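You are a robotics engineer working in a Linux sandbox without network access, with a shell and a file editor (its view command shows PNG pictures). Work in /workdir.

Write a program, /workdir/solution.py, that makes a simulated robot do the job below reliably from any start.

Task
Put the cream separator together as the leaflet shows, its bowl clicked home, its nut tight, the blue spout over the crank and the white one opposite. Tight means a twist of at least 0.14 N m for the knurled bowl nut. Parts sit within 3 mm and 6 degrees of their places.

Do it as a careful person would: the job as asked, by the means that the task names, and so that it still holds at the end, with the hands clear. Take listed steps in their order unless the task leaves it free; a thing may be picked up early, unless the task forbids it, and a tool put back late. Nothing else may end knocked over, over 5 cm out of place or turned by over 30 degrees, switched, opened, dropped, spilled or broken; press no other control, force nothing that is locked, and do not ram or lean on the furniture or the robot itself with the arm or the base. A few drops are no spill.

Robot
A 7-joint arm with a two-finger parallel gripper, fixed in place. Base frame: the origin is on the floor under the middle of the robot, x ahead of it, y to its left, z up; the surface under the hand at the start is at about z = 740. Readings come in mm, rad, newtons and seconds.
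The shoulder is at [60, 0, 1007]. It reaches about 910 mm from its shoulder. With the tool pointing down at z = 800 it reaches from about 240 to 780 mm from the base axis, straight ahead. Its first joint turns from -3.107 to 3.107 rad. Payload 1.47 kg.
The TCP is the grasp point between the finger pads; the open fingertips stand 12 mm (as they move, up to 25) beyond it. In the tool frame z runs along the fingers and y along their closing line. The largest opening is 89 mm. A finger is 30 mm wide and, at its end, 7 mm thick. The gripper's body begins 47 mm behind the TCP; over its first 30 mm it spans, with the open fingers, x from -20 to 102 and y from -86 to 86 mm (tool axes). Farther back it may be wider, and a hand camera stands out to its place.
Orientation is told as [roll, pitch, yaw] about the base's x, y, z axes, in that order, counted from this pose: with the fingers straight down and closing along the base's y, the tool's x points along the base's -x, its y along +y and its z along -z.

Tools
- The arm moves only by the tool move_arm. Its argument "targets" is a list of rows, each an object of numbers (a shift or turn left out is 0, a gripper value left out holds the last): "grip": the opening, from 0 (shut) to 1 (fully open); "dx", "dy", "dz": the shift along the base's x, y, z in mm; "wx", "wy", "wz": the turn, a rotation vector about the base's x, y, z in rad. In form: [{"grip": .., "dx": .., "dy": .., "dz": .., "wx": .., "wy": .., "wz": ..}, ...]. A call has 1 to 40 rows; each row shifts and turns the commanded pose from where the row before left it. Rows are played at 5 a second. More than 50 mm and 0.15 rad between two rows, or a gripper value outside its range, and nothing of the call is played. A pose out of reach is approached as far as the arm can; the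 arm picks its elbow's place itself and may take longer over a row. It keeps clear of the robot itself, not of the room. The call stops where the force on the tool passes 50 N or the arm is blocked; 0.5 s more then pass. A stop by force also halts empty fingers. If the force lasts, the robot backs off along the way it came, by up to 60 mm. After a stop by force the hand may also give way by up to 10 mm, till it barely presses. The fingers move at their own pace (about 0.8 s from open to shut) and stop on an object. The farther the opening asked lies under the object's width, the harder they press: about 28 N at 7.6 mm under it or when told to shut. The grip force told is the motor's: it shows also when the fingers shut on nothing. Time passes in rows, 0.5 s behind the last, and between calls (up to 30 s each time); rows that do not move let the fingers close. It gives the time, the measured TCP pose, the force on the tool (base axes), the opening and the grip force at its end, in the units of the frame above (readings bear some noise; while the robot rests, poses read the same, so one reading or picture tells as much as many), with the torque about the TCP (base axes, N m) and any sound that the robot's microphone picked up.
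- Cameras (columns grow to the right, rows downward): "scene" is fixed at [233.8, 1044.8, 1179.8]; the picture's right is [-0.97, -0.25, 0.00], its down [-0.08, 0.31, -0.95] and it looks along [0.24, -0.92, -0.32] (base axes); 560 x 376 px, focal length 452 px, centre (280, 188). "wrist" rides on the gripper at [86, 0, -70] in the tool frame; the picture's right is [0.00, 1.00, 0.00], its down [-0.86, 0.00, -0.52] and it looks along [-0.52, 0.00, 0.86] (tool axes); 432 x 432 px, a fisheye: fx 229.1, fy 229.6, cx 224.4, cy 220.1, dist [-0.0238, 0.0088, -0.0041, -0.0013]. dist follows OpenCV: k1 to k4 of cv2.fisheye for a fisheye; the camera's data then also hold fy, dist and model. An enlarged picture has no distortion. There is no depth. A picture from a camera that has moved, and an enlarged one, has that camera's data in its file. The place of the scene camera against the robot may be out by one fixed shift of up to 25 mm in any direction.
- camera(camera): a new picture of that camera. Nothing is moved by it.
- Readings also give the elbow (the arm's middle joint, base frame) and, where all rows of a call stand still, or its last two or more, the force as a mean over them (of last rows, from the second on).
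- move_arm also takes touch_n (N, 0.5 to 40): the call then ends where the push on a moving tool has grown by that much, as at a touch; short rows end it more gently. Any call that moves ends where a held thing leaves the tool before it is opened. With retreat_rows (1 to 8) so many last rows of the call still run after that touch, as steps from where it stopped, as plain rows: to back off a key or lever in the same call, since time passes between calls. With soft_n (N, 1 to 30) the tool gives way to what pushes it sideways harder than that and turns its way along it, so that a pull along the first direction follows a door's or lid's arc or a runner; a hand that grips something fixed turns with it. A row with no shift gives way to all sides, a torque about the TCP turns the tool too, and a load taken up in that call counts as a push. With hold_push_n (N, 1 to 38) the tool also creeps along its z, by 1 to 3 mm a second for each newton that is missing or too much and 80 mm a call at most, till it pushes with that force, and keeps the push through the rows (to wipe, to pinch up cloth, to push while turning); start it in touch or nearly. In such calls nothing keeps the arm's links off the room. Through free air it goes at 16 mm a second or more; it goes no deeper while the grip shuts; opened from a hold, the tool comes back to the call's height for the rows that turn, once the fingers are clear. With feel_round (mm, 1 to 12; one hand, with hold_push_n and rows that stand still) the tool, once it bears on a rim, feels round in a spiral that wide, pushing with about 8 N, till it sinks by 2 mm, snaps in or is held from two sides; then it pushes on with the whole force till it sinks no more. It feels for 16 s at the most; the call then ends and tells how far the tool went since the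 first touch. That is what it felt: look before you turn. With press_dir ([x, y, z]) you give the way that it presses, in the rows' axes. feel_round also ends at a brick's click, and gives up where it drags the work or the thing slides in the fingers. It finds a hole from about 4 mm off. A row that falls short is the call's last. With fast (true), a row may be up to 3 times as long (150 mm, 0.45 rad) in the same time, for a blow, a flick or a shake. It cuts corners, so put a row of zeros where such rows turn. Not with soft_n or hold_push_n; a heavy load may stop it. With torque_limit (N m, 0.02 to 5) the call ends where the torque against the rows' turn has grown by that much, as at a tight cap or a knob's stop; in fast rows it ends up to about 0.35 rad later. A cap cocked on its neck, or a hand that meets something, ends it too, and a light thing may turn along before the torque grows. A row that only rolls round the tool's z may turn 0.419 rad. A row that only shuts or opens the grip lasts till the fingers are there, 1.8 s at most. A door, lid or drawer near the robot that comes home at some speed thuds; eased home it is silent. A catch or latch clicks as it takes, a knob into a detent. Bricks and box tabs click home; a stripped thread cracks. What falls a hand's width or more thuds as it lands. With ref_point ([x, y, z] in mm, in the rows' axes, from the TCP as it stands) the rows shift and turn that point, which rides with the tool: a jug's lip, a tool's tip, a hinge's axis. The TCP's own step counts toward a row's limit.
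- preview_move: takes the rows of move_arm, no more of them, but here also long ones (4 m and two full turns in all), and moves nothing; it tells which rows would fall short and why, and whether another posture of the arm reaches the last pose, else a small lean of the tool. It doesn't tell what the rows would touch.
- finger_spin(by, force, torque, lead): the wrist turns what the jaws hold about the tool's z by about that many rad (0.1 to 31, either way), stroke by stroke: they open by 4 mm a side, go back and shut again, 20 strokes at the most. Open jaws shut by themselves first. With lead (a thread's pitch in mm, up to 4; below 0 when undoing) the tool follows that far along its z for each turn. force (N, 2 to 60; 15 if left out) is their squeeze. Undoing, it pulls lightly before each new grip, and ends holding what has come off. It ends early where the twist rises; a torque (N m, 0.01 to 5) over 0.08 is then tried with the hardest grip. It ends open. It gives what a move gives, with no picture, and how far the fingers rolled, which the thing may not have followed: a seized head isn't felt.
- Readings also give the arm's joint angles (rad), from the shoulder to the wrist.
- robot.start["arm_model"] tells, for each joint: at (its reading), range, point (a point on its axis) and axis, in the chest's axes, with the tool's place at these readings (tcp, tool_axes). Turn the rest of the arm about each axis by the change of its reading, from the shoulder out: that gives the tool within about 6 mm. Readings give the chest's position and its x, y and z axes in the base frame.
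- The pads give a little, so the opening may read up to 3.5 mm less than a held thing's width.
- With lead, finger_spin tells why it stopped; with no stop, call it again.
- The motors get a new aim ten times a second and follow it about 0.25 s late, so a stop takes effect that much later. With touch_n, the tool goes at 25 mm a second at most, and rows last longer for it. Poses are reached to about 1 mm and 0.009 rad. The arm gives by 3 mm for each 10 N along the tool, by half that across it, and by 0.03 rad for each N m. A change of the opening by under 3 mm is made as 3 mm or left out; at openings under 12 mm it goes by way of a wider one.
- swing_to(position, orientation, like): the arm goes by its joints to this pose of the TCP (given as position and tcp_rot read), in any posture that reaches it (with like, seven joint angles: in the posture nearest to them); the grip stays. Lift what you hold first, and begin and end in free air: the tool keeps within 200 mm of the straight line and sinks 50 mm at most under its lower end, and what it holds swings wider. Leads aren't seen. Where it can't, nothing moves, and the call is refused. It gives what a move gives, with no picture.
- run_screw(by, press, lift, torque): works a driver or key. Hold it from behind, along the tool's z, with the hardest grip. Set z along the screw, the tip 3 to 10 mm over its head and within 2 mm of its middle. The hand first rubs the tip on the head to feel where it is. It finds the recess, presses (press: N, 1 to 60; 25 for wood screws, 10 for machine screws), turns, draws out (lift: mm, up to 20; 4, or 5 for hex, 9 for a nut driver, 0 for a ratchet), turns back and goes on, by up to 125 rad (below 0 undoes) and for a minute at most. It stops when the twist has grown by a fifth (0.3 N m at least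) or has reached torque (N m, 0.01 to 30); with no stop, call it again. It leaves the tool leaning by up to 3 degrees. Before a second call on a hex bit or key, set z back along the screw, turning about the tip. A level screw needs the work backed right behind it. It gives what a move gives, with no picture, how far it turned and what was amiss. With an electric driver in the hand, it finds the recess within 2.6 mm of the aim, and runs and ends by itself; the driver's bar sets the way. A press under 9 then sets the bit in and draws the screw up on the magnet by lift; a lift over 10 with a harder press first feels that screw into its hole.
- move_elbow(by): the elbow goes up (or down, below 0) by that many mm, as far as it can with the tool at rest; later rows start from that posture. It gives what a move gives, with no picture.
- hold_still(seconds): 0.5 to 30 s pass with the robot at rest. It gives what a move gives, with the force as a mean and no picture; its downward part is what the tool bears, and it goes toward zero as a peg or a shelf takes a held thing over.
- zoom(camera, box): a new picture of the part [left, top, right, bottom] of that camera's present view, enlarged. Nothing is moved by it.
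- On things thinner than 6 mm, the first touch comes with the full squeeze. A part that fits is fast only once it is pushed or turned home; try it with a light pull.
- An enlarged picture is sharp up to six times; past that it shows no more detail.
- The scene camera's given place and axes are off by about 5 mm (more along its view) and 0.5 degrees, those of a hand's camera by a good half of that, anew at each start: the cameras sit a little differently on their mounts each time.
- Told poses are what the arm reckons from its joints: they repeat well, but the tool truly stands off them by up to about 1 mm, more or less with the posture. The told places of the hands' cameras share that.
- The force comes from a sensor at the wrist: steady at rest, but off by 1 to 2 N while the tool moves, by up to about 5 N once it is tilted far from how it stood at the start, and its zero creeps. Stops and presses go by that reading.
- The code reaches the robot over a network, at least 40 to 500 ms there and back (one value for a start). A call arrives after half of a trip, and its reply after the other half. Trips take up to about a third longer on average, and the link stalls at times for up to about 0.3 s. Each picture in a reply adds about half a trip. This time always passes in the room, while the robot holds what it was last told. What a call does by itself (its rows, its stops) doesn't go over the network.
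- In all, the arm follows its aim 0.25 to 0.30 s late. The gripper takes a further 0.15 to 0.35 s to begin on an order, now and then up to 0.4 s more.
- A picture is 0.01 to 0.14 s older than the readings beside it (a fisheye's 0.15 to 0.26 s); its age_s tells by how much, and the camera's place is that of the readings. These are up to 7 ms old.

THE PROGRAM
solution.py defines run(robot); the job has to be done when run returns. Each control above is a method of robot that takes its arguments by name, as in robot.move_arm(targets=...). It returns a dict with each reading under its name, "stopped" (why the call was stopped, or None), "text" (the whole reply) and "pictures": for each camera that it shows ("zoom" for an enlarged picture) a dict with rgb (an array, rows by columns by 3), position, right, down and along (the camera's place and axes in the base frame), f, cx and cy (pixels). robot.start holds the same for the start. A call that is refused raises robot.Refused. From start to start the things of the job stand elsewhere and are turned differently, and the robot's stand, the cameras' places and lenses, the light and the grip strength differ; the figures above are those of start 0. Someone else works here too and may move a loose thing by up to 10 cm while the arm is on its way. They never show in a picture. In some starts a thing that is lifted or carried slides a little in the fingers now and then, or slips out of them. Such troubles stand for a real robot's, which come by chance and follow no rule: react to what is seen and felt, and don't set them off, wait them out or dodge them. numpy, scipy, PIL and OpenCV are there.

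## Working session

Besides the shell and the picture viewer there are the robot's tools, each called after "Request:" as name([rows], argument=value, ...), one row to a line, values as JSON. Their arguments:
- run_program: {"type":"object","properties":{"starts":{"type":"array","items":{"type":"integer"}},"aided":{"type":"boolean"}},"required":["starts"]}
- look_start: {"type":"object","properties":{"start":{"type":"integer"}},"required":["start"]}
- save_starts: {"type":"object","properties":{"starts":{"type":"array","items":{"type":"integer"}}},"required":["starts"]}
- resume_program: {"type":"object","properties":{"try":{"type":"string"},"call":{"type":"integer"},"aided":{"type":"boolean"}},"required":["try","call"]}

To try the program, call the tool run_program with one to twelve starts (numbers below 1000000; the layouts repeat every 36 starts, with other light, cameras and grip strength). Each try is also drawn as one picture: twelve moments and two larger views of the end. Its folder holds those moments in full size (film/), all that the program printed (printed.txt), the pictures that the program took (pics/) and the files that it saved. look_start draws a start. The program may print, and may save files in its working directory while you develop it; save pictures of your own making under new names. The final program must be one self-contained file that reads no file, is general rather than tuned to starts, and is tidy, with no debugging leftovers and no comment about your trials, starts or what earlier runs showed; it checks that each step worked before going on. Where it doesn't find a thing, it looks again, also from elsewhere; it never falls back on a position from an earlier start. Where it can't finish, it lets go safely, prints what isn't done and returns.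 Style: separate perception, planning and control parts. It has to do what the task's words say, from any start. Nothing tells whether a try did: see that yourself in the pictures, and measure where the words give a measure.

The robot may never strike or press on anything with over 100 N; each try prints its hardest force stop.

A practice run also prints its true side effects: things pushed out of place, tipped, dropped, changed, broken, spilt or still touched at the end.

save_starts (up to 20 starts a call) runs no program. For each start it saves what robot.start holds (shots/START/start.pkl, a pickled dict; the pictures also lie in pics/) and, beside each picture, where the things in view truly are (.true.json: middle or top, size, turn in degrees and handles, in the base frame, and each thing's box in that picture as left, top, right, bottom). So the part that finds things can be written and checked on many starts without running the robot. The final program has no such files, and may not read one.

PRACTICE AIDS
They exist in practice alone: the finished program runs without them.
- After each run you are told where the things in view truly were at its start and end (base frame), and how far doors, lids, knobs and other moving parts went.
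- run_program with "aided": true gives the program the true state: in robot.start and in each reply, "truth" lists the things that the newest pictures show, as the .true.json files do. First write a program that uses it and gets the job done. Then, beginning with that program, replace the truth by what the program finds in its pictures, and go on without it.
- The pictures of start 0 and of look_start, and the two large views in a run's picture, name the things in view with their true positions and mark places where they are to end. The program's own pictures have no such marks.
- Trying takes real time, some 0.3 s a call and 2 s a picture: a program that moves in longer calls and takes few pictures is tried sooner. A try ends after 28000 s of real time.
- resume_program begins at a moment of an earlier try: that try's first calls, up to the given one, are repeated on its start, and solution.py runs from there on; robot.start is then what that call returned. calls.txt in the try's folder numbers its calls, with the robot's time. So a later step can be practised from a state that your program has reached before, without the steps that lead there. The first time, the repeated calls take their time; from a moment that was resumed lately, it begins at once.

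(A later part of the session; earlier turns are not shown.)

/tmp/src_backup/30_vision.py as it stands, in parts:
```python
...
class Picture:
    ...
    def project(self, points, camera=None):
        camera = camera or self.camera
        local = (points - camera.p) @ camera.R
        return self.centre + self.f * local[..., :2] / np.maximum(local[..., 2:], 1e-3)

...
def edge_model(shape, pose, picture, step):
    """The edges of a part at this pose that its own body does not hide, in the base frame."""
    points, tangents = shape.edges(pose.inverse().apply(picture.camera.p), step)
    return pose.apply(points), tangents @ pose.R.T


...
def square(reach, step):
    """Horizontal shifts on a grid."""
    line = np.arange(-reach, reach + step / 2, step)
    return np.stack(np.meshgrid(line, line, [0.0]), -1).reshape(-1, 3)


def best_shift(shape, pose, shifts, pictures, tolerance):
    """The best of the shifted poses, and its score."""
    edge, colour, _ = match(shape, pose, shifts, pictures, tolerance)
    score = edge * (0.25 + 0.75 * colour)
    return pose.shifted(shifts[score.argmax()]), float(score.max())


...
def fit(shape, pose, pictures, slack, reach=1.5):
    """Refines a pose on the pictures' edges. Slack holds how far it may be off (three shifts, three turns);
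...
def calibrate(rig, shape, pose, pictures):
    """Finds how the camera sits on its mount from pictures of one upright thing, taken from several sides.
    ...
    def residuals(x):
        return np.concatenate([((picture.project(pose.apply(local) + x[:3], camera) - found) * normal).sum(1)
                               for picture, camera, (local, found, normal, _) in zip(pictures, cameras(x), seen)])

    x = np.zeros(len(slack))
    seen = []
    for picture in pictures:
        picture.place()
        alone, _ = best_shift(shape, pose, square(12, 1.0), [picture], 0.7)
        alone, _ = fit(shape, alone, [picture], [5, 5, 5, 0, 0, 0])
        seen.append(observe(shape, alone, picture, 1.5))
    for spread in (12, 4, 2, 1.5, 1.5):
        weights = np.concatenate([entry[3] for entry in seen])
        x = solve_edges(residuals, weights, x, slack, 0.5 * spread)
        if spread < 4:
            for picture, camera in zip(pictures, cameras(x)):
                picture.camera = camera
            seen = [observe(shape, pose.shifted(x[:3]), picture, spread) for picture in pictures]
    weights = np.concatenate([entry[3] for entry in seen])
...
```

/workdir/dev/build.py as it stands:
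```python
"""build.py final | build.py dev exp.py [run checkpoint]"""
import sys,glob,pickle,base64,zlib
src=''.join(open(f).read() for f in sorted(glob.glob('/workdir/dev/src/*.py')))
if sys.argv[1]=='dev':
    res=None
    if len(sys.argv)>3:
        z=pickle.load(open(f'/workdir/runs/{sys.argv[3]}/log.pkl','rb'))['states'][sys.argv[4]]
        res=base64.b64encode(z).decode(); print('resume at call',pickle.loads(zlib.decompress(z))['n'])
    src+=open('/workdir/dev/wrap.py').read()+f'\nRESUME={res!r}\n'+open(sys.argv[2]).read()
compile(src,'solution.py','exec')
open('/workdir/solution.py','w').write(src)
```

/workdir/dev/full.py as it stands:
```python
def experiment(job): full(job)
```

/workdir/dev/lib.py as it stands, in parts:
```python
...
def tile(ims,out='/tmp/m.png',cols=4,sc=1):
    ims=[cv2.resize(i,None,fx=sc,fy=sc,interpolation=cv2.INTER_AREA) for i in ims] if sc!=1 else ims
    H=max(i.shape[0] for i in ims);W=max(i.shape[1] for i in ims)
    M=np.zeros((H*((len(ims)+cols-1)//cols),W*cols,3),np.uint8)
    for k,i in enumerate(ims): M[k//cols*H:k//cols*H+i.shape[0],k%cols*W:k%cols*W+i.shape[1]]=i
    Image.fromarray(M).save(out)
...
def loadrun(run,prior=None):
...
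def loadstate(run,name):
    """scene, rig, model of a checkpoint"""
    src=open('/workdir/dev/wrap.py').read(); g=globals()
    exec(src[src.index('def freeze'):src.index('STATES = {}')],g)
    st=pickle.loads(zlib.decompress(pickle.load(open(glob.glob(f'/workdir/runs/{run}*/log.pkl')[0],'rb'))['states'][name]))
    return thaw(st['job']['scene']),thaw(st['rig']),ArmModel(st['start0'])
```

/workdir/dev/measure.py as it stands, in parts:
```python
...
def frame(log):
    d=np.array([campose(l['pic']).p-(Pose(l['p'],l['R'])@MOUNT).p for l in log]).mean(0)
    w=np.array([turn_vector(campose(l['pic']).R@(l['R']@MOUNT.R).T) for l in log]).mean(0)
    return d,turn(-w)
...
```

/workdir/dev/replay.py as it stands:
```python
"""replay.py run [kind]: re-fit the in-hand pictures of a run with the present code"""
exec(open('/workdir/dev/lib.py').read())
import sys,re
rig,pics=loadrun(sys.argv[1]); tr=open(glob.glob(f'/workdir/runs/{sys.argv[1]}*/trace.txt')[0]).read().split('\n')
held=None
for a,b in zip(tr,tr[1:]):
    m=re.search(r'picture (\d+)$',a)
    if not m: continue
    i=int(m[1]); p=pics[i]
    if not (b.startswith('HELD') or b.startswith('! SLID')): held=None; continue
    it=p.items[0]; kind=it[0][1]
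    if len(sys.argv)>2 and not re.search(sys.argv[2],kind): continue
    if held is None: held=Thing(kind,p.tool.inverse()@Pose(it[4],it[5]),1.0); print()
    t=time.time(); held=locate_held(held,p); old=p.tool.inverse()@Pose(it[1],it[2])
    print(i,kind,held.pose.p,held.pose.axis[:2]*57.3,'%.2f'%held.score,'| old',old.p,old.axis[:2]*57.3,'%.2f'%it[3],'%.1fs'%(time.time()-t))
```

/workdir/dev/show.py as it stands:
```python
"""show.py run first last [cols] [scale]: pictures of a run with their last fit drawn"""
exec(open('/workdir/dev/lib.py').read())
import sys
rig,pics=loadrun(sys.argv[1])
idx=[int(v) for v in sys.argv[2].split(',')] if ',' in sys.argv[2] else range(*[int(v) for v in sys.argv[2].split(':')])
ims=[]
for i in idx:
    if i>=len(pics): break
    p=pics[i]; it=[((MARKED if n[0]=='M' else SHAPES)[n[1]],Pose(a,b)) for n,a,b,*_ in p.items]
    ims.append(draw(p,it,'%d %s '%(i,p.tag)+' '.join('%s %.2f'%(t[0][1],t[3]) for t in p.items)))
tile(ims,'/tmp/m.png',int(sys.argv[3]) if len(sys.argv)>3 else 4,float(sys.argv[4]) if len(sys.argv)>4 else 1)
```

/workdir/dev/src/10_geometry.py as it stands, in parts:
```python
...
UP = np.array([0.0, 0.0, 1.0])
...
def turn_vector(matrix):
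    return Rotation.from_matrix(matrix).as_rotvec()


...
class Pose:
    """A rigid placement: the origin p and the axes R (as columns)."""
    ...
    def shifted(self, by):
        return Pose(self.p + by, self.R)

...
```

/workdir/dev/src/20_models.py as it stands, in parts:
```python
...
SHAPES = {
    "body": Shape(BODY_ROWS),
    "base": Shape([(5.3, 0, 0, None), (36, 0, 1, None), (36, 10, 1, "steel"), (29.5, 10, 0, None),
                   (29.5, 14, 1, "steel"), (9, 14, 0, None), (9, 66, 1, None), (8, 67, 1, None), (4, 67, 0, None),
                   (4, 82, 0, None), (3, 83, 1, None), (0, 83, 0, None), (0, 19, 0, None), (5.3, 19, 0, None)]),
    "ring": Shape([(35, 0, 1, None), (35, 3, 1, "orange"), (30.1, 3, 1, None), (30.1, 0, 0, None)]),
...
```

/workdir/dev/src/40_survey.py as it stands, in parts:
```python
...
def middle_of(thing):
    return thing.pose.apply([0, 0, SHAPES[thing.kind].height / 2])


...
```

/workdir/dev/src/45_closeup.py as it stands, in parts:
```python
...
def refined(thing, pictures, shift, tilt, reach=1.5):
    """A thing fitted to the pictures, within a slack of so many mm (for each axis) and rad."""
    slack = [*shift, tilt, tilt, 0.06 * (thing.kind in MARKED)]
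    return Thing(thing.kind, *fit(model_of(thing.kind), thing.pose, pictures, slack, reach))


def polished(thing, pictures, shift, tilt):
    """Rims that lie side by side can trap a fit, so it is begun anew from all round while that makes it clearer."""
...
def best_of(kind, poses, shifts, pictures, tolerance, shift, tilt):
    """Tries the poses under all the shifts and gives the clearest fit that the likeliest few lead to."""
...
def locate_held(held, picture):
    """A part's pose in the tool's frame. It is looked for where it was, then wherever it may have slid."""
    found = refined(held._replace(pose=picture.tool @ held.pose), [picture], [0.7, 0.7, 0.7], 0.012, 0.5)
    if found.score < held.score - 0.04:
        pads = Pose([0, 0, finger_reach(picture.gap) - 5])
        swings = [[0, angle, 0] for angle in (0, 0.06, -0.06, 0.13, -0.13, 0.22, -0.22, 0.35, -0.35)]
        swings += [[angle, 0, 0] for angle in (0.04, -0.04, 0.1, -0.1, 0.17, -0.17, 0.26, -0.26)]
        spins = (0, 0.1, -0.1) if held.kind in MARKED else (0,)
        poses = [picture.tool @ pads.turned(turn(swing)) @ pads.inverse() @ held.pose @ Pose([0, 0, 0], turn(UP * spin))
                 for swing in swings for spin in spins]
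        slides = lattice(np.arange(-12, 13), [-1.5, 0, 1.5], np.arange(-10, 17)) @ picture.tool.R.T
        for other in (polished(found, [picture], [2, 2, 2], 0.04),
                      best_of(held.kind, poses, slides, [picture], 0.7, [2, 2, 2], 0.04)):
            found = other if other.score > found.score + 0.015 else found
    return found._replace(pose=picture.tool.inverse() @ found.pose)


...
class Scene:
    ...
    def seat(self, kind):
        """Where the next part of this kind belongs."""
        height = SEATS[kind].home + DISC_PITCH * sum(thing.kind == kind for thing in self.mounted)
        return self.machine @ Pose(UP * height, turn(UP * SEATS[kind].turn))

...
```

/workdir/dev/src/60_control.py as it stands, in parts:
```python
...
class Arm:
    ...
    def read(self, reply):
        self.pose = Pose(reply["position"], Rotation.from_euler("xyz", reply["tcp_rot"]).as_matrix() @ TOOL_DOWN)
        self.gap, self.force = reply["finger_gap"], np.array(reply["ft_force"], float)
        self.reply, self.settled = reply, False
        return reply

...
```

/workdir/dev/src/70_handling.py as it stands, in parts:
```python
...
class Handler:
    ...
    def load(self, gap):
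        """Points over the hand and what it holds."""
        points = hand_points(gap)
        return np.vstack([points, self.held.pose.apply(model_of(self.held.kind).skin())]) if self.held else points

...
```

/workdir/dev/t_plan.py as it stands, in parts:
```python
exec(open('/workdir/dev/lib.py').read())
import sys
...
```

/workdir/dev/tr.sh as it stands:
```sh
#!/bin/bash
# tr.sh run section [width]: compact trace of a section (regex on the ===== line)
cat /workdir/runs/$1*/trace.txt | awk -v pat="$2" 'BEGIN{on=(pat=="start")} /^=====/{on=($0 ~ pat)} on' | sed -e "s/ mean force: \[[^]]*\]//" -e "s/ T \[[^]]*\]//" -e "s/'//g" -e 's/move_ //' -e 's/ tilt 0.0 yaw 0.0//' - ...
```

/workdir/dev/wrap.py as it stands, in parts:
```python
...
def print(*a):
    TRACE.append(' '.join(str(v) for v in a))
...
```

```bash
cd /workdir; cat > /tmp/t.py <<'E'
exec(open('/workdir/dev/lib.py').read())
rig,pics=loadrun('040_start5')
body=Pose([530.4,49,740]); ims=[]
for p in pics[11:13]:
    b,sh=fit(SHAPES['body'],body,[p],[5,5,5,0,0,0])
    im=cv2.resize(p.rgb,None,fx=2,fy=2,interpolation=cv2.INTER_CUBIC); P,T=edge_model(SHAPES['body'],b,p,4)
    for u,v in p.project(P)*2+0.5: cv2.circle(im,(int(u*16),int(v*16)),14,(0,255,0),-1,cv2.LINE_AA,4)
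    ims.append(im[100:800,80:780])
tile(ims,cols=2)
E
python3 /tmp/t.py; python3 - <<'E'
import pickle
for s in (0,4,5,6):
    w=pickle.load(open(f'/workdir/shots/{s}/start.pkl','rb'))['pictures']['wrist']; print({k:v for k,v in w.items() if k in('f','fy','cx','cy','dist')})
E
```

```text
{'f': 229.1, 'cx': 224.4, 'cy': 220.1, 'fy': 229.6, 'dist': array([-0.0238,  0.0088, -0.0041, -0.0013])}
{'f': 229.1, 'cx': 224.4, 'cy': 220.1, 'fy': 229.6, 'dist': array([-0.0238,  0.0088, -0.0041, -0.0013])}
{'f': 229.1, 'cx': 224.4, 'cy': 220.1, 'fy': 229.6, 'dist': array([-0.0238,  0.0088, -0.0041, -0.0013])}
{'f': 229.1, 'cx': 224.4, 'cy': 220.1, 'fy': 229.6, 'dist': array([-0.0238,  0.0088, -0.0041, -0.0013])}
```

View /tmp/m.png

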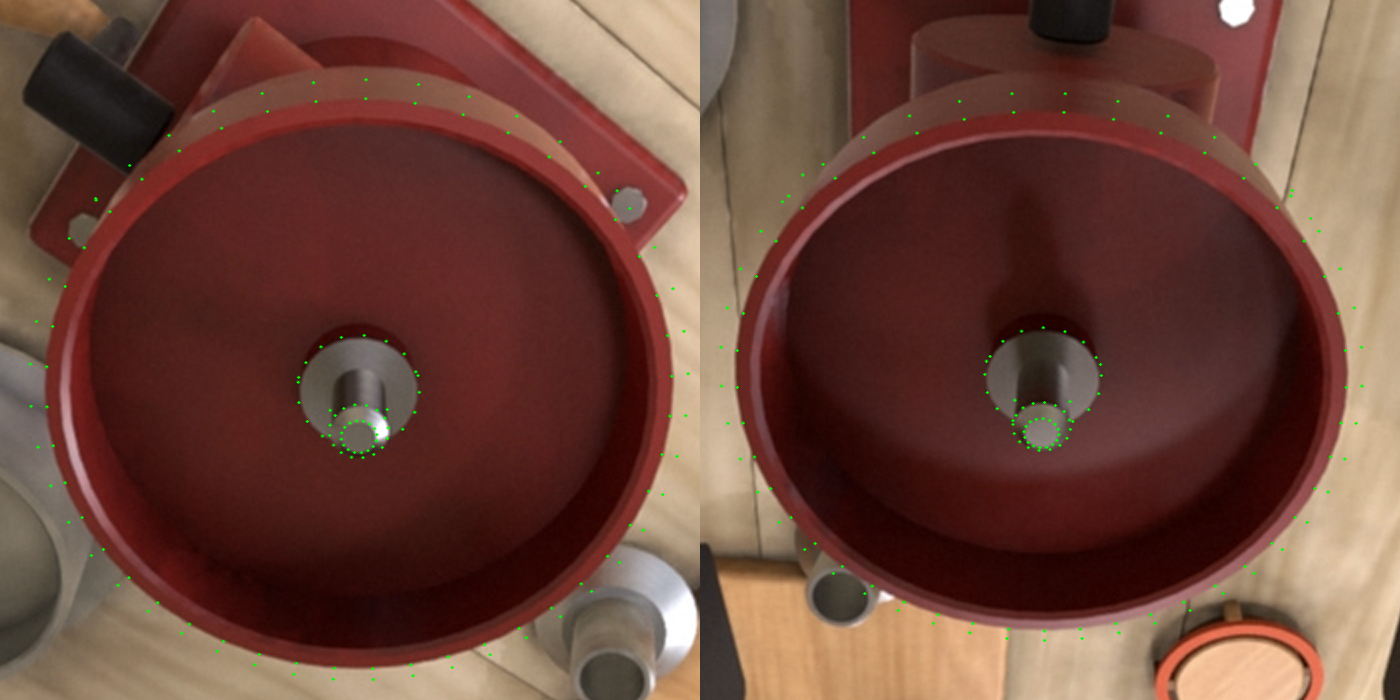

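```bash
cd /workdir; python3 - <<'E'
p='dev/src/30_vision.py'; s=open(p).read()
s=s.replace('''        alone, _ = best_shift(shape, pose, square(12, 1.0), [picture], 0.7)
        alone, _ = fit(shape, alone, [picture], [5, 5, 5, 0, 0, 0])
''','''        starts = [best_shift(shape, pose.shifted(UP * rise), square(16, 1.0), [picture], 0.7)[0]
                  for rise in range(-12, 13, 3)]
        alone, _ = max((fit(shape, start, [picture], [5, 5, 5, 0, 0, 0]) for start in starts), key=lambda entry: entry[1])
''')
open(p,'w').write(s)
E
cat > /tmp/t.py <<'E'
exec(open('/workdir/dev/lib.py').read())
for run,c in (('040_start5',[528,45]),('040_start4',[578,-46]),('040_start6',[584,-52]),('036_start3',[627,-104])):
    rig,pics=loadrun(run); rig.seat=Pose([0,0,0]); t=time.time()
    pose,sh=calibrate(rig,SHAPES['body'],Pose([*c,740]),pics[11:17]); print(run,pose.p,'%.2f'%sh,rig.seat.p,turn_vector(rig.seat.R)*1000,rig.offset,time.time()-t)
E
python3 /tmp/t.py; dev/tr.sh 040_start6 '18 plug' 210 | tail -42
```

```text
040_start5 [530.51  49.   740.  ] 0.89 [-0.62 -0.21 -8.87] [ 3.48 -1.04 -0.42] [-1.22 -1.63  0.02  0.   -0.   -0.  ] 0.9965109825134277
040_start4 [579.96 -50.21 740.  ] 0.90 [ 0.31 -1.53  1.42] [-2.77  0.12 -0.06] [-1.02 -1.33  0.16  0.   -0.   -0.  ] 0.9965653419494629
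040_start6 [580.39 -49.93 740.  ] 0.89 [ 1.12 -2.86 -4.49] [ 2.02  0.   -0.63] [ 0.57 -1.44  0.2  -0.    0.   -0.  ] 0.9842283725738525
036_start3 [ 630.  -100.3  740. ] 0.90 [ 3.06 -2.3   1.08] [ 4.07  0.57 -0.38] [-0.12  2.01  0.01 -0.   -0.   -0.  ] 0.9174144268035889
===== 18 plug
GRASP plug heading 0.68 (out 0.18) tip 0.00 side 0
 #590 swing {} t1150 [615.4, 99.6, 1117.8] F [-0.2, 0.4, 0.0] gap 14.1 0.1 
 #591 {d: [0.0, 0.0, 0.0], g: 39.6} t1152 [615.5, 99.1, 1118.0] F [-0.1, 0.2, 0.5] gap 39.9 0.1
 #592 {d: [0.0, 0.0, -180.5]} t1154 [614.9, 98.9, 937.2] F [-0.6, 0.3, 0.4] gap 39.9 0.0 
p162 SEE plug [615.08  98.65 752.  ] moved [ 0.08 -0.35  0.  ] share 0.69
 #594 {d: [0.1, -0.3, -43.0]} t1156 [615.3, 98.8, 893.7] F [-0.4, 0.3, 0.5] gap 39.9 0.1 
 #595 {touch_n: 4, d: [0.0, 0.0, -33.0]} t1158 [614.8, 98.9, 861.1] F [-0.3, 0.2, 0.4] gap 39.9 0.1 
p163 SEE plug [615.06  98.69 752.  ] moved [-0.03  0.04  0.  ] share 0.65
 #597 {d: [0.0, 0.0, 0.0], g: 0.0} t1161 [614.9, 98.9, 861.3] F [-0.3, 0.1, 0.6] gap 22.0 27.9
 #598 {touch_n: 15, d: [0.0, 0.0, 25.0]} t1163 [615.0, 98.8, 886.1] F [-0.2, 0.0, -0.5] gap 22.0 28.0 
 #599 {d: [0.0, 0.0, 35.0]} t1164 [614.7, 98.8, 921.5] F [-0.3, 0.0, -0.2] gap 22.0 27.9 
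p164 HELD plug d [-0.33  0.06 -0.45] w [-0.3  -0.02 -0.  ] share 0.80 world [614.95  98.65 811.8 ] tilt 0.3 yaw 0.1
 #601 {d: [0.0, 0.0, 246.3]} t1168 [614.7, 98.9, 1167.5] F [-0.1, -0.2, -0.4] gap 22.0 27.3 
 #602 {d: [-23.4, -4.2, 35.2]} t1170 [591.8, 94.6, 1202.5] F [-0.2, 0.1, 0.3] gap 22.0 27.6 
 #603 swing {} t1171 [580.7, -50.9, 1202.2] F [-0.2, 0.1, -0.1] gap 22.0 28.1 
 #604 {d: [0.0, 0.0, -20.0]} t1172 [581.0, -50.4, 1183.4] F [-0.5, 0.2, -0.2] gap 22.0 27.4 
p165 ! SLID plug d [-1.65 -0.06  3.44] w [ 0.05  0.75 -0.01] share 0.72 world [ 579.77  -49.49 1070.35] tilt 0.9 yaw -43.8
 #606 {touch_n: 3, d: [0.0, 0.0, -60.1]} t1177 [580.2, -50.6, 1122.7] F [-0.4, -0.1, -0.2] gap 22.0 27.7 
p166 HELD plug d [ 0.53  0.07 -0.47] w [-0.08  0.05 -0.  ] share 0.74 world [ 579.55  -49.95 1010.99] tilt 0.9 yaw -43.8
 #608 {d: [2.6, 0.2, -1.0]} t1179 [582.9, -49.5, 1121.7] F [0.0, 0.1, -0.5] gap 22.0 27.3 
p167 HELD plug d [ 0.23 -0.01 -0.53] w [-0.01 -0.12  0.  ] share 0.74 world [ 580.31  -49.55 1010.12] tilt 0.4 yaw -43.8
 #610 {touch_n: 3, d: [0.0, 0.0, -17.3]} t1182 [583.0, -50.2, 1104.4] F [-0.2, 0.0, 0.0] gap 22.0 28.0 
 #611 {touch_n: 3, d: [0.0, 0.0, -12.0]} t1184 [583.3, -50.3, 1092.4] F [-0.6, 0.3, 0.9] gap 22.0 28.4 
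 #612 {d: [0.0, 0.0, 0.0], g: 34.2} t1186 [583.3, -50.3, 1092.4] F [-0.2, 0.1, 0.5] gap 34.6 0.0
 #613 {d: [0.4, -0.0, 71.0]} t1187 [582.9, -50.2, 1162.5] F [-0.1, 0.2, 0.4] gap 34.6 0.1 
p168 ! OFF plug [0.4  0.72 4.26] tilt 1.4 yaw 0.0 share 0.81
 #615 swing {} t1191 [580.6, -49.7, 1163.0] F [-0.2, 0.2, 0.4] gap 34.6 0.1 
 #616 {d: [0.0, 0.0, 0.0], g: 88.8} t1193 [580.6, -49.8, 1163.0] F [-0.2, 0.3, 0.2] gap 88.9 0.1
p169  #618 swing {} t1198 [579.8, -50.0, 1163.0] F [-0.1, 0.1, 0.2] gap 88.9 0.1 
p170 ON plug [ 0.1  -0.18 -0.86] tilt 0.2 yaw -0.0 share 0.72
 #620 hold_ {seconds: 0.5} t1200 [579.8, -50.0, 1163.1] F [-0.1, 0.0, 0.4] gap 88.9 0.1
== checkpoint 18 call 620
 #621 swing {} t1202 [459.7, 0.3, 1197.6] F [0.0, 0.0, 0.5] gap 88.9 0.2 
! done
```

```bash
cd /workdir; sed -i 's/for rise in range(-12, 13, 3)\]/for rise in range(-15, 16, 3)]/' dev/src/30_vision.py; python3 dev/show.py 040_start6 163,164,165,167,168,170 3 1
```

```text
(no output)
```

View /tmp/m.png

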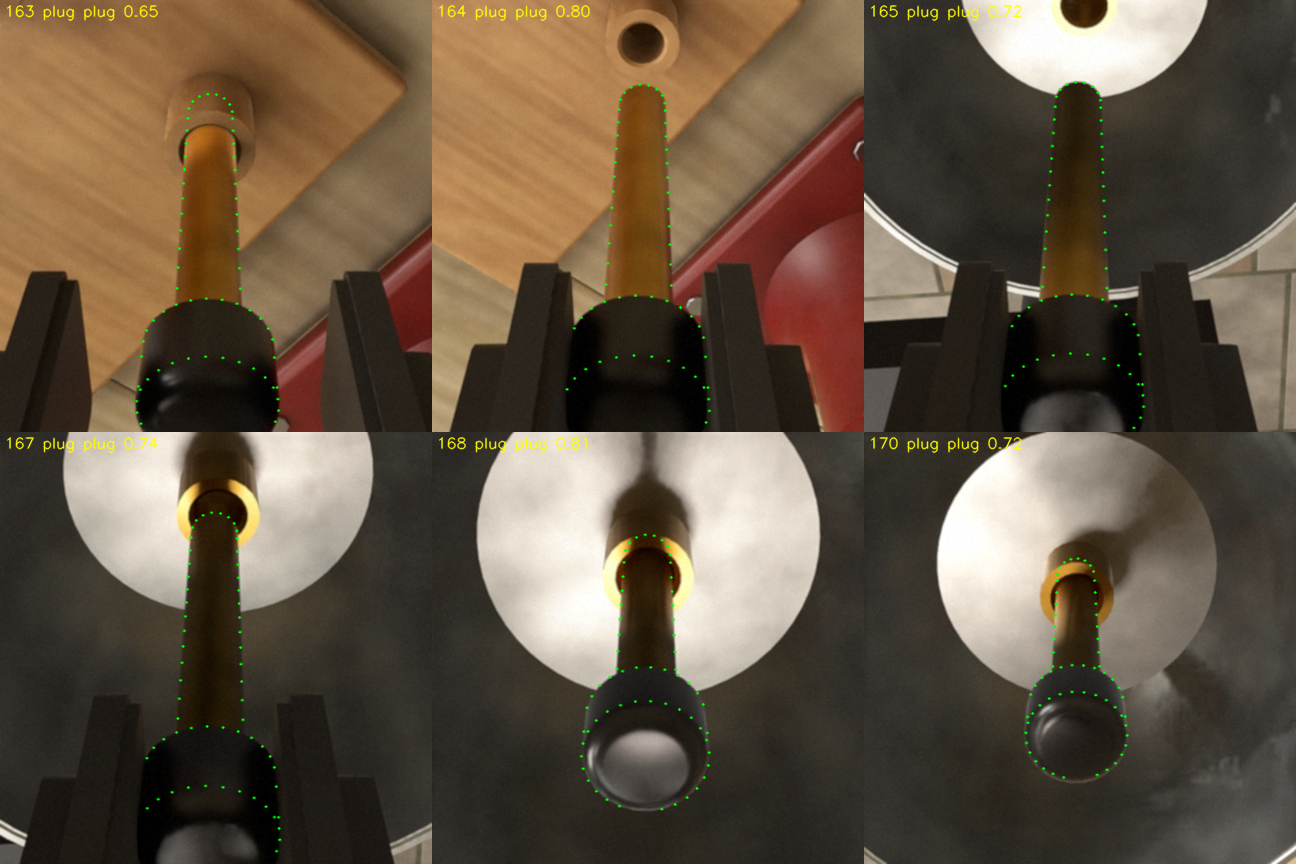

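```bash
cd /workdir; python3 - <<'E'
p='dev/src/45_closeup.py'; s=open(p).read()
s=s.replace('''    """A part's pose in the tool's frame. It is looked for where it was, then wherever it may have slid."""
    found = refined(held._replace(pose=picture.tool @ held.pose), [picture], [0.7, 0.7, 0.7], 0.012, 0.5)
''','''    """A part's pose in the tool's frame. It is looked for where it was, then wherever it may have slid;
    the farther that is, the clearer it has to be."""
    def worth(thing):
        return thing.score - 0.03 * min(np.linalg.norm(middle_of(thing) - middle_of(believed)), 4)

    believed = held._replace(pose=picture.tool @ held.pose)
    found = refined(believed, [picture], [0.7, 0.7, 0.7], 0.012, 0.5)
''')
s=s.replace('''        for other in (polished(found, [picture], [2, 2, 2], 0.04),
                      best_of(held.kind, poses, slides, [picture], 0.7, [2, 2, 2], 0.04)):
            found = other if other.score > found.score + 0.015 else found
''','''        found = max(found, polished(found, [picture], [2, 2, 2], 0.04),
                    best_of(held.kind, poses, slides, [picture], 0.7, [2, 2, 2], 0.04), key=worth)
''')
open(p,'w').write(s)
E
python3 dev/replay.py 040_start6 'plug|tank|ring|nut' > /tmp/a.txt & (python3 dev/replay.py 040_start4 'plug|tank|spout'; python3 dev/replay.py 036_start3 'spout'; python3 dev/replay.py 036_start2 ring)> /tmp/b.txt; wait; cat /tmp/a.txt /tmp/b.txt
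```

```text
34 ring [ -0.32 -27.45  35.76] [ -0.21 -24.15] 0.93 | old [ -0.35 -27.47  35.81] [ -0.17 -24.15] 0.93 0.3s
35 ring [ -0.27 -27.36  35.79] [ -0.07 -24.27] 0.91 | old [ -0.28 -27.37  35.8 ] [ -0.06 -24.27] 0.91 0.0s
36 ring [ -0.06 -27.29  35.52] [ -0.15 -24.43] 0.81 | old [ -0.06 -27.29  35.53] [ -0.16 -24.42] 0.81 0.4s
37 ring [ -0.01 -27.21  35.39] [ -0.18 -24.49] 0.80 | old [ -0.01 -27.22  35.39] [ -0.17 -24.49] 0.80 0.0s

119 nut [-7.24 -0.37 28.79] [7.51 0.9 ] 0.63 | old [-7.36 -0.16 28.78] [ 8.38 -0.08] 0.61 0.4s
120 nut [-7.19 -0.33 28.82] [7.64 0.7 ] 0.63 | old [-7.22 -0.09 28.74] [ 8.08 -0.32] 0.62 0.0s
121 nut [-7.19 -0.26 28.8 ] [7.66 0.33] 0.64 | old [-7.17 -0.06 28.72] [ 7.88 -0.55] 0.64 0.0s
122 nut [-7.13 -0.2  28.72] [7.83 0.13] 0.63 | old [-7.17 -0.04 28.72] [ 7.87 -0.62] 0.63 0.0s

157 tank [ -0.19 -64.25  91.75] [-0.2  -7.45] 0.78 | old [ -0.18 -64.24  91.74] [-0.2  -7.46] 0.78 0.6s
158 tank [  0.03 -64.08  91.36] [-0.22 -7.48] 0.82 | old [  0.05 -64.08  91.36] [-0.22 -7.48] 0.82 0.0s
159 tank [  0.14 -64.01  91.28] [-0.25 -7.5 ] 0.82 | old [  0.16 -63.99  91.26] [-0.25 -7.51] 0.82 0.0s
160 tank [  0.15 -64.    91.27] [-0.25 -7.49] 0.82 | old [  0.18 -63.99  91.24] [-0.25 -7.49] 0.82 0.0s

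164 plug [ -0.33   0.32 108.83] [ 0.02 -0.3 ] 0.80 | old [ -0.34   0.32 108.85] [ 0.02 -0.3 ] 0.80 0.3s
165 plug [ -0.51   0.3  108.94] [ 0.1  -0.45] 0.69 | old [ -1.99   0.27 112.29] [-0.73 -0.25] 0.72 0.5s
166 plug [ -0.24   0.39 108.98] [-0.07 -0.41] 0.80 | old [ -1.46   0.33 111.82] [-0.77 -0.33] 0.74 0.0s
167 plug [ -0.23   0.37 108.96] [-0.07 -0.38] 0.78 | old [ -1.22   0.32 111.28] [-0.65 -0.34] 0.74 0.0s

121 white spout [ -0.43 -52.26  63.21] [-0.24 -0.47] 0.79 | old [ -0.45 -52.24  63.18] [-0.21 -0.5 ] 0.79 1.3s
122 white spout [ -0.33 -52.19  63.8 ] [-0.43 -0.7 ] 0.79 | old [ -0.33 -52.18  63.78] [-0.42 -0.72] 0.79 0.0s
123 white spout [ -0.32 -52.24  63.94] [-0.48 -0.66] 0.79 | old [ -0.32 -52.23  63.93] [-0.48 -0.67] 0.79 0.0s
124 white spout [ -0.32 -52.06  63.97] [-0.42 -0.89] 0.75 | old [ -0.32 -52.05  63.96] [-0.41 -0.9 ] 0.75 0.0s
125 white spout [ -0.34 -51.97  63.89] [-0.36 -1.  ] 0.75 | old [ -0.34 -51.97  63.89] [-0.37 -1.  ] 0.75 0.0s
126 white spout [ -0.33 -51.81  63.74] [-0.32 -1.15] 0.75 | old [ -0.33 -51.86  63.8 ] [-0.34 -1.1 ] 0.75 0.0s

130 blue spout [-0.23 53.22 46.39] [ 0.12 -0.09] 0.81 | old [-0.2  53.21 46.38] [ 0.05 -0.1 ] 0.81 1.3s
131 blue spout [-0.07 53.01 46.42] [-0.1   0.15] 0.86 | old [-0.07 53.01 46.42] [-0.1   0.15] 0.86 0.0s
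132 blue spout [-0.06 52.99 46.45] [-0.1   0.19] 0.87 | old [-0.07 53.   46.45] [-0.1   0.19] 0.87 0.0s
133 blue spout [-0.08 52.91 46.4 ] [-0.1   0.36] 0.88 | old [-0.08 52.91 46.41] [-0.09  0.35] 0.88 0.0s
134 blue spout [-0.04 52.86 46.39] [-0.1   0.38] 0.87 | old [-0.04 52.85 46.38] [-0.1   0.39] 0.87 0.0s
135 blue spout [-0.07 52.88 46.43] [-0.09  0.4 ] 0.87 | old [-0.07 52.88 46.43] [-0.09  0.4 ] 0.88 0.0s

151 tank [-36.41 -65.5   87.07] [24.88 -6.26] 0.87 | old [-36.38 -65.5   87.05] [24.86 -6.23] 0.86 0.9s
152 tank [-36.61 -65.38  87.1 ] [24.93 -6.32] 0.93 | old [-36.62 -65.38  87.11] [24.93 -6.31] 0.93 0.0s

156 plug [ -0.39   0.23 108.51] [-0.07 -0.26] 0.81 | old [ -0.39   0.23 108.5 ] [-0.07 -0.26] 0.81 0.3s
157 plug [ -0.53   0.21 108.61] [ 0.01 -0.22] 0.73 | old [ -0.5    0.22 108.55] [ 0.02 -0.25] 0.72 0.4s
158 plug [ -0.21   0.18 108.31] [-0.04 -0.25] 0.75 | old [ -0.19   0.19 108.26] [-0.02 -0.26] 0.76 0.0s
159 plug [ -0.11   0.2  108.08] [ 0.01 -0.26] 0.79 | old [ -0.08   0.2  108.02] [ 0.02 -0.26] 0.79 0.0s

121 white spout [-0.79 52.86 63.7 ] [-0.05  0.2 ] 0.77 | old [-0.41 53.21 61.76] [ 0.29 -0.43] 0.71 1.1s
122 white spout [-0.69 52.55 64.1 ] [-0.2   0.51] 0.79 | old [-0.34 52.64 61.7 ] [ 0.34 -0.06] 0.75 0.0s
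123 white spout [-0.75 52.44 64.08] [-0.09  0.7 ] 0.77 | old [-0.49 52.37 61.59] [0.53 0.23] 0.73 0.0s
124 white spout [-0.77 52.31 64.03] [-0.01  0.87] 0.76 | old [-0.5  52.22 61.52] [0.6  0.39] 0.74 0.0s
125 white spout [-0.76 52.2  64.  ] [-0.03  0.93] 0.76 | old [-0.56 52.03 61.55] [0.66 0.56] 0.73 0.0s
126 white spout [-0.78 52.11 63.9 ] [0.08 1.03] 0.76 | old [-0.51 52.05 61.37] [0.74 0.53] 0.72 0.0s
127 white spout [-0.78 52.07 63.96] [0.06 1.07] 0.76 | old [-0.58 51.86 61.44] [0.78 0.7 ] 0.72 0.0s
128 white spout [-0.84 52.16 63.9 ] [0.11 0.95] 0.76 | old [-0.65 51.9  61.36] [0.86 0.64] 0.73 0.0s
129 white spout [-0.85 52.11 63.95] [0.12 1.  ] 0.76 | old [-0.65 51.84 61.33] [0.9  0.69] 0.72 0.0s
130 white spout [-0.88 52.14 63.97] [0.15 0.98] 0.76 | old [-0.66 51.86 61.21] [0.97 0.64] 0.72 0.0s
131 white spout [-0.88 52.1  63.96] [0.16 1.04] 0.77 | old [-0.72 51.82 61.2 ] [1.05 0.69] 0.73 0.0s
132 white spout [-0.91 52.14 64.08] [0.17 1.04] 0.76 | old [-0.76 51.85 61.25] [1.09 0.71] 0.72 0.0s
133 white spout [-0.93 52.27 63.97] [0.18 0.87] 0.77 | old [-0.8  51.87 61.16] [1.12 0.65] 0.73 0.0s
134 white spout [-0.93 52.15 63.91] [0.27 0.99] 0.76 | old [-0.69 51.89 61.08] [1.11 0.62] 0.73 0.0s
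135 white spout [-0.92 52.13 63.99] [0.22 1.  ] 0.76 | old [-0.73 51.77 61.26] [1.06 0.72] 0.73 0.0s
136 white spout [-0.92 52.08 63.92] [0.26 1.04] 0.76 | old [-0.71 51.75 61.22] [1.09 0.77] 0.72 0.0s
137 white spout [-0.97 52.04 63.95] [0.29 1.09] 0.76 | old [-0.72 51.8  61.14] [1.14 0.7 ] 0.73 0.0s
138 white spout [-1.   52.   64.01] [0.3  1.15] 0.76 | old [-0.74 51.78 61.15] [1.16 0.71] 0.73 0.0s
139 white spout [-1.04 52.13 63.87] [0.38 1.01] 0.77 | old [-0.82 51.77 61.21] [1.18 0.74] 0.73 0.0s
140 white spout [-1.04 52.09 63.91] [0.39 1.06] 0.76 | old [-0.77 51.76 61.16] [1.19 0.74] 0.73 0.0s
141 white spout [-1.01 52.11 64.03] [0.37 1.08] 0.76 | old [-0.79 51.72 61.26] [1.19 0.84] 0.73 0.0s
142 white spout [-1.11 52.09 64.01] [0.45 1.08] 0.77 | old [-0.82 51.79 61.28] [1.22 0.77] 0.73 0.0s
143 white spout [-1.06 51.97 63.97] [0.43 1.18] 0.76 | old [-0.79 51.76 61.24] [1.22 0.78] 0.72 0.0s

31 ring [ -0.17 -28.99  30.28] [  0.25 -16.91] 0.90 | old [ -1.16 -27.82  33.95] [ -2.66 -20.69] 0.56 0.5s
32 ring [ -0.22 -29.04  30.41] [  0.26 -17.  ] 0.94 | old [ -1.16 -27.91  34.07] [ -2.72 -20.58] 0.61 0.0s
33 ring [ -0.04 -28.9   30.06] [  0.16 -17.08] 0.89 | old [ -1.22 -27.81  33.95] [ -2.59 -20.69] 0.57 0.3s
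```

```bash
cd /workdir; grep -hE "^ON" runs/040_start[46]/trace.txt | sed 's/yaw -\?0.0 //' | paste - - | cut -c1-170; grep -hE "TIPPED|spin|finge|heard" runs/040_start[46]/trace.txt | cut -c1-330
```

```text
ON base [0.49 0.6  0.05] tilt 0.1 share 0.84	ON base [0.08 0.29 0.72] tilt 0.1 share 0.83
ON ring [-0.45  0.07  0.05] tilt 0.3 share 0.84	ON carrier [ 0.36  0.4  -0.19] tilt 0.1 share 0.80
ON disc [ 0.8  -0.04  0.17] tilt 0.4 share 0.68	ON disc [0.3  0.6  0.15] tilt 0.1 share 0.73
ON disc [-0.56  0.5  -0.15] tilt 0.3 share 0.76	ON disc [-0.42  0.08  0.29] tilt 0.2 share 0.73
ON disc [0.62 0.17 0.64] tilt 0.1 share 0.74	ON disc [-0.39  0.22  0.52] tilt 0.6 share 0.74
ON disc [-0.15  0.08  0.22] tilt 0.5 share 0.79	ON top disc [ 0.65 -0.58 -0.45] tilt 0.1 share 0.88
ON hood [0.1  0.56 0.68] tilt 0.2 share 0.91	ON nut [ 0.18 -0.23 -0.65] tilt 1.2 share 0.61
ON nut [0.16 0.43 0.2 ] tilt 0.9 share 0.63	ON white spout [-0.42 -0.32  0.59] tilt 0.4 yaw -0.2 share 0.80
ON blue spout [ 0.17  0.95 -0.48] tilt 0.2 yaw 0.1 share 0.74	ON chamber [-0.07  0.55 -0.05] tilt 0.1 share 0.89
ON float [ 0.32  0.58 -0.29] tilt 0.1 share 0.93	ON tank [ 0.41  1.08 -0.41] tilt 0.2 share 0.88
ON plug [-0.   -0.06 -0.3 ] tilt 0.5 share 0.78	ON base [-0.17  0.91  0.64] tilt 0.1 share 0.82
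ON base [0.07 0.55 0.82] tilt 0.0 share 0.82	ON ring [-0.53 -0.26 -0.29] tilt 0.6 share 0.86
ON carrier [-0.06  0.02 -0.15] tilt 0.1 share 0.81	ON disc [-0.03  0.83  0.4 ] tilt 0.9 share 0.69
ON disc [0.04 0.49 0.01] tilt 0.2 share 0.72	ON disc [-0.17 -0.08  0.03] tilt 0.2 share 0.68
ON disc [ 0.38 -0.12  0.5 ] tilt 0.0 share 0.72	ON disc [-0.25 -0.21  0.62] tilt 0.1 share 0.72
ON disc [-0.48  0.32  0.23] tilt 0.2 share 0.72	ON disc [0.36 0.01 0.36] tilt 0.1 share 0.75
ON top disc [-0.38  0.18 -0.1 ] tilt 0.1 share 0.85	ON hood [-0.09  0.66  0.39] tilt 0.2 share 0.90
ON nut [ 0.06 -0.49 -1.94] tilt 1.5 share 0.64	ON nut [-0.25 -0.07 -0.6 ] tilt 0.6 share 0.64
ON white spout [ 0.07 -1.18  0.97] tilt 0.6 yaw -0.3 share 0.84	ON blue spout [ 0.69  0.05 -0.11] tilt 0.2 yaw -0.1 share 0.77
ON chamber [0.1  0.46 0.11] tilt 0.0 share 0.82	ON float [-0.16 -0.37 -0.41] tilt 0.1 share 0.92
ON tank [ 0.36 -0.36 -0.46] tilt 0.1 share 0.84	ON plug [ 0.1  -0.18 -0.86] tilt 0.2 share 0.72
 #68 move_ {'touch_n': 33, 'd': [-4.0, 0.4, -40.0]} t112 [579.9, -50.0, 908.3] F [-0.7, -0.4, 0.6] T [-0.01, 0.05, 0.0] gap 17.9 27.4 heard: snap | stopped in row 12: TOUCH
TIPPED [415.5  210.98 750.52] tilt 17.1 yaw 0.3 moved [-14.29   1.34  -1.48] share 0.97
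 #424 finge {'by': 25, 'force': 15, 'torque': 0.25, 'lead': 1.25} t649 [580.5, -49.8, 967.4] F [-0.2, -0.7, -0.1] T [0.11, -0.03, 0.02] gap 47.7 0.0 mean force: [-0.26, -0.57, 0.06] | fingers rolled: 18.5 | strokes: 7
 #425 finge {'by': 25, 'force': 15, 'torque': 0.25, 'lead': 1.25} t712 [580.2, -50.0, 965.3] F [-0.3, -0.7, 0.2] T [0.1, -0.04, 0.03] gap 47.7 0.0 mean force: [-0.4, -0.63, 0.0] | fingers rolled: 15.708 | strokes: 6
 #426 finge {'by': 25, 'force': 15, 'torque': 0.25, 'lead': 1.25} t749 [580.3, -50.2, 964.7] F [-0.3, -0.7, 0.1] T [0.09, -0.05, 0.02] gap 47.4 0.1 mean force: [-0.3, -0.39, 0.2] | fingers rolled: 3.979 | strokes: 4 | stopped: the twist at the wrist rose to the torque asked for
 #77 move_ {'touch_n': 33, 'd': [-4.0, 0.4, -40.0]} t148 [580.4, -50.2, 907.9] F [-0.3, -0.2, 0.8] T [-0.11, -0.04, -0.02] gap 17.5 27.7 heard: snap | stopped in row 14: TOUCH
TIPPED [425.24 274.55 750.3 ] tilt 16.8 yaw 0.0 moved [ 2.  14.7 -1.7] share 0.96
 #447 finge {'by': 25, 'force': 15, 'torque': 0.25, 'lead': 1.25} t811 [579.9, -50.1, 965.8] F [-0.1, 0.2, 0.2] T [-0.04, -0.01, 0.01] gap 47.9 0.0 mean force: [-0.09, 0.07, 0.27] | fingers rolled: 18.5 | strokes: 7
 #448 finge {'by': 25, 'force': 15, 'torque': 0.25, 'lead': 1.25} t876 [579.9, -50.6, 962.3] F [-0.1, 0.3, 0.3] T [-0.05, -0.01, 0.0] gap 47.9 0.0 mean force: [-0.16, 0.26, 0.19] | fingers rolled: 15.708 | strokes: 6
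 #449 finge {'by': 25, 'force': 15, 'torque': 0.25, 'lead': 1.25} t914 [579.7, -50.4, 961.8] F [-0.1, 0.2, 0.1] T [-0.05, -0.02, 0.01] gap 48.3 0.0 mean force: [-0.13, 0.27, 0.12] | fingers rolled: 4.381 | strokes: 4 | stopped: the twist at the wrist rose to the torque asked for
```

```bash
cd /workdir
python3 dev/build.py dev dev/full.py
```

```text
(no output)
```

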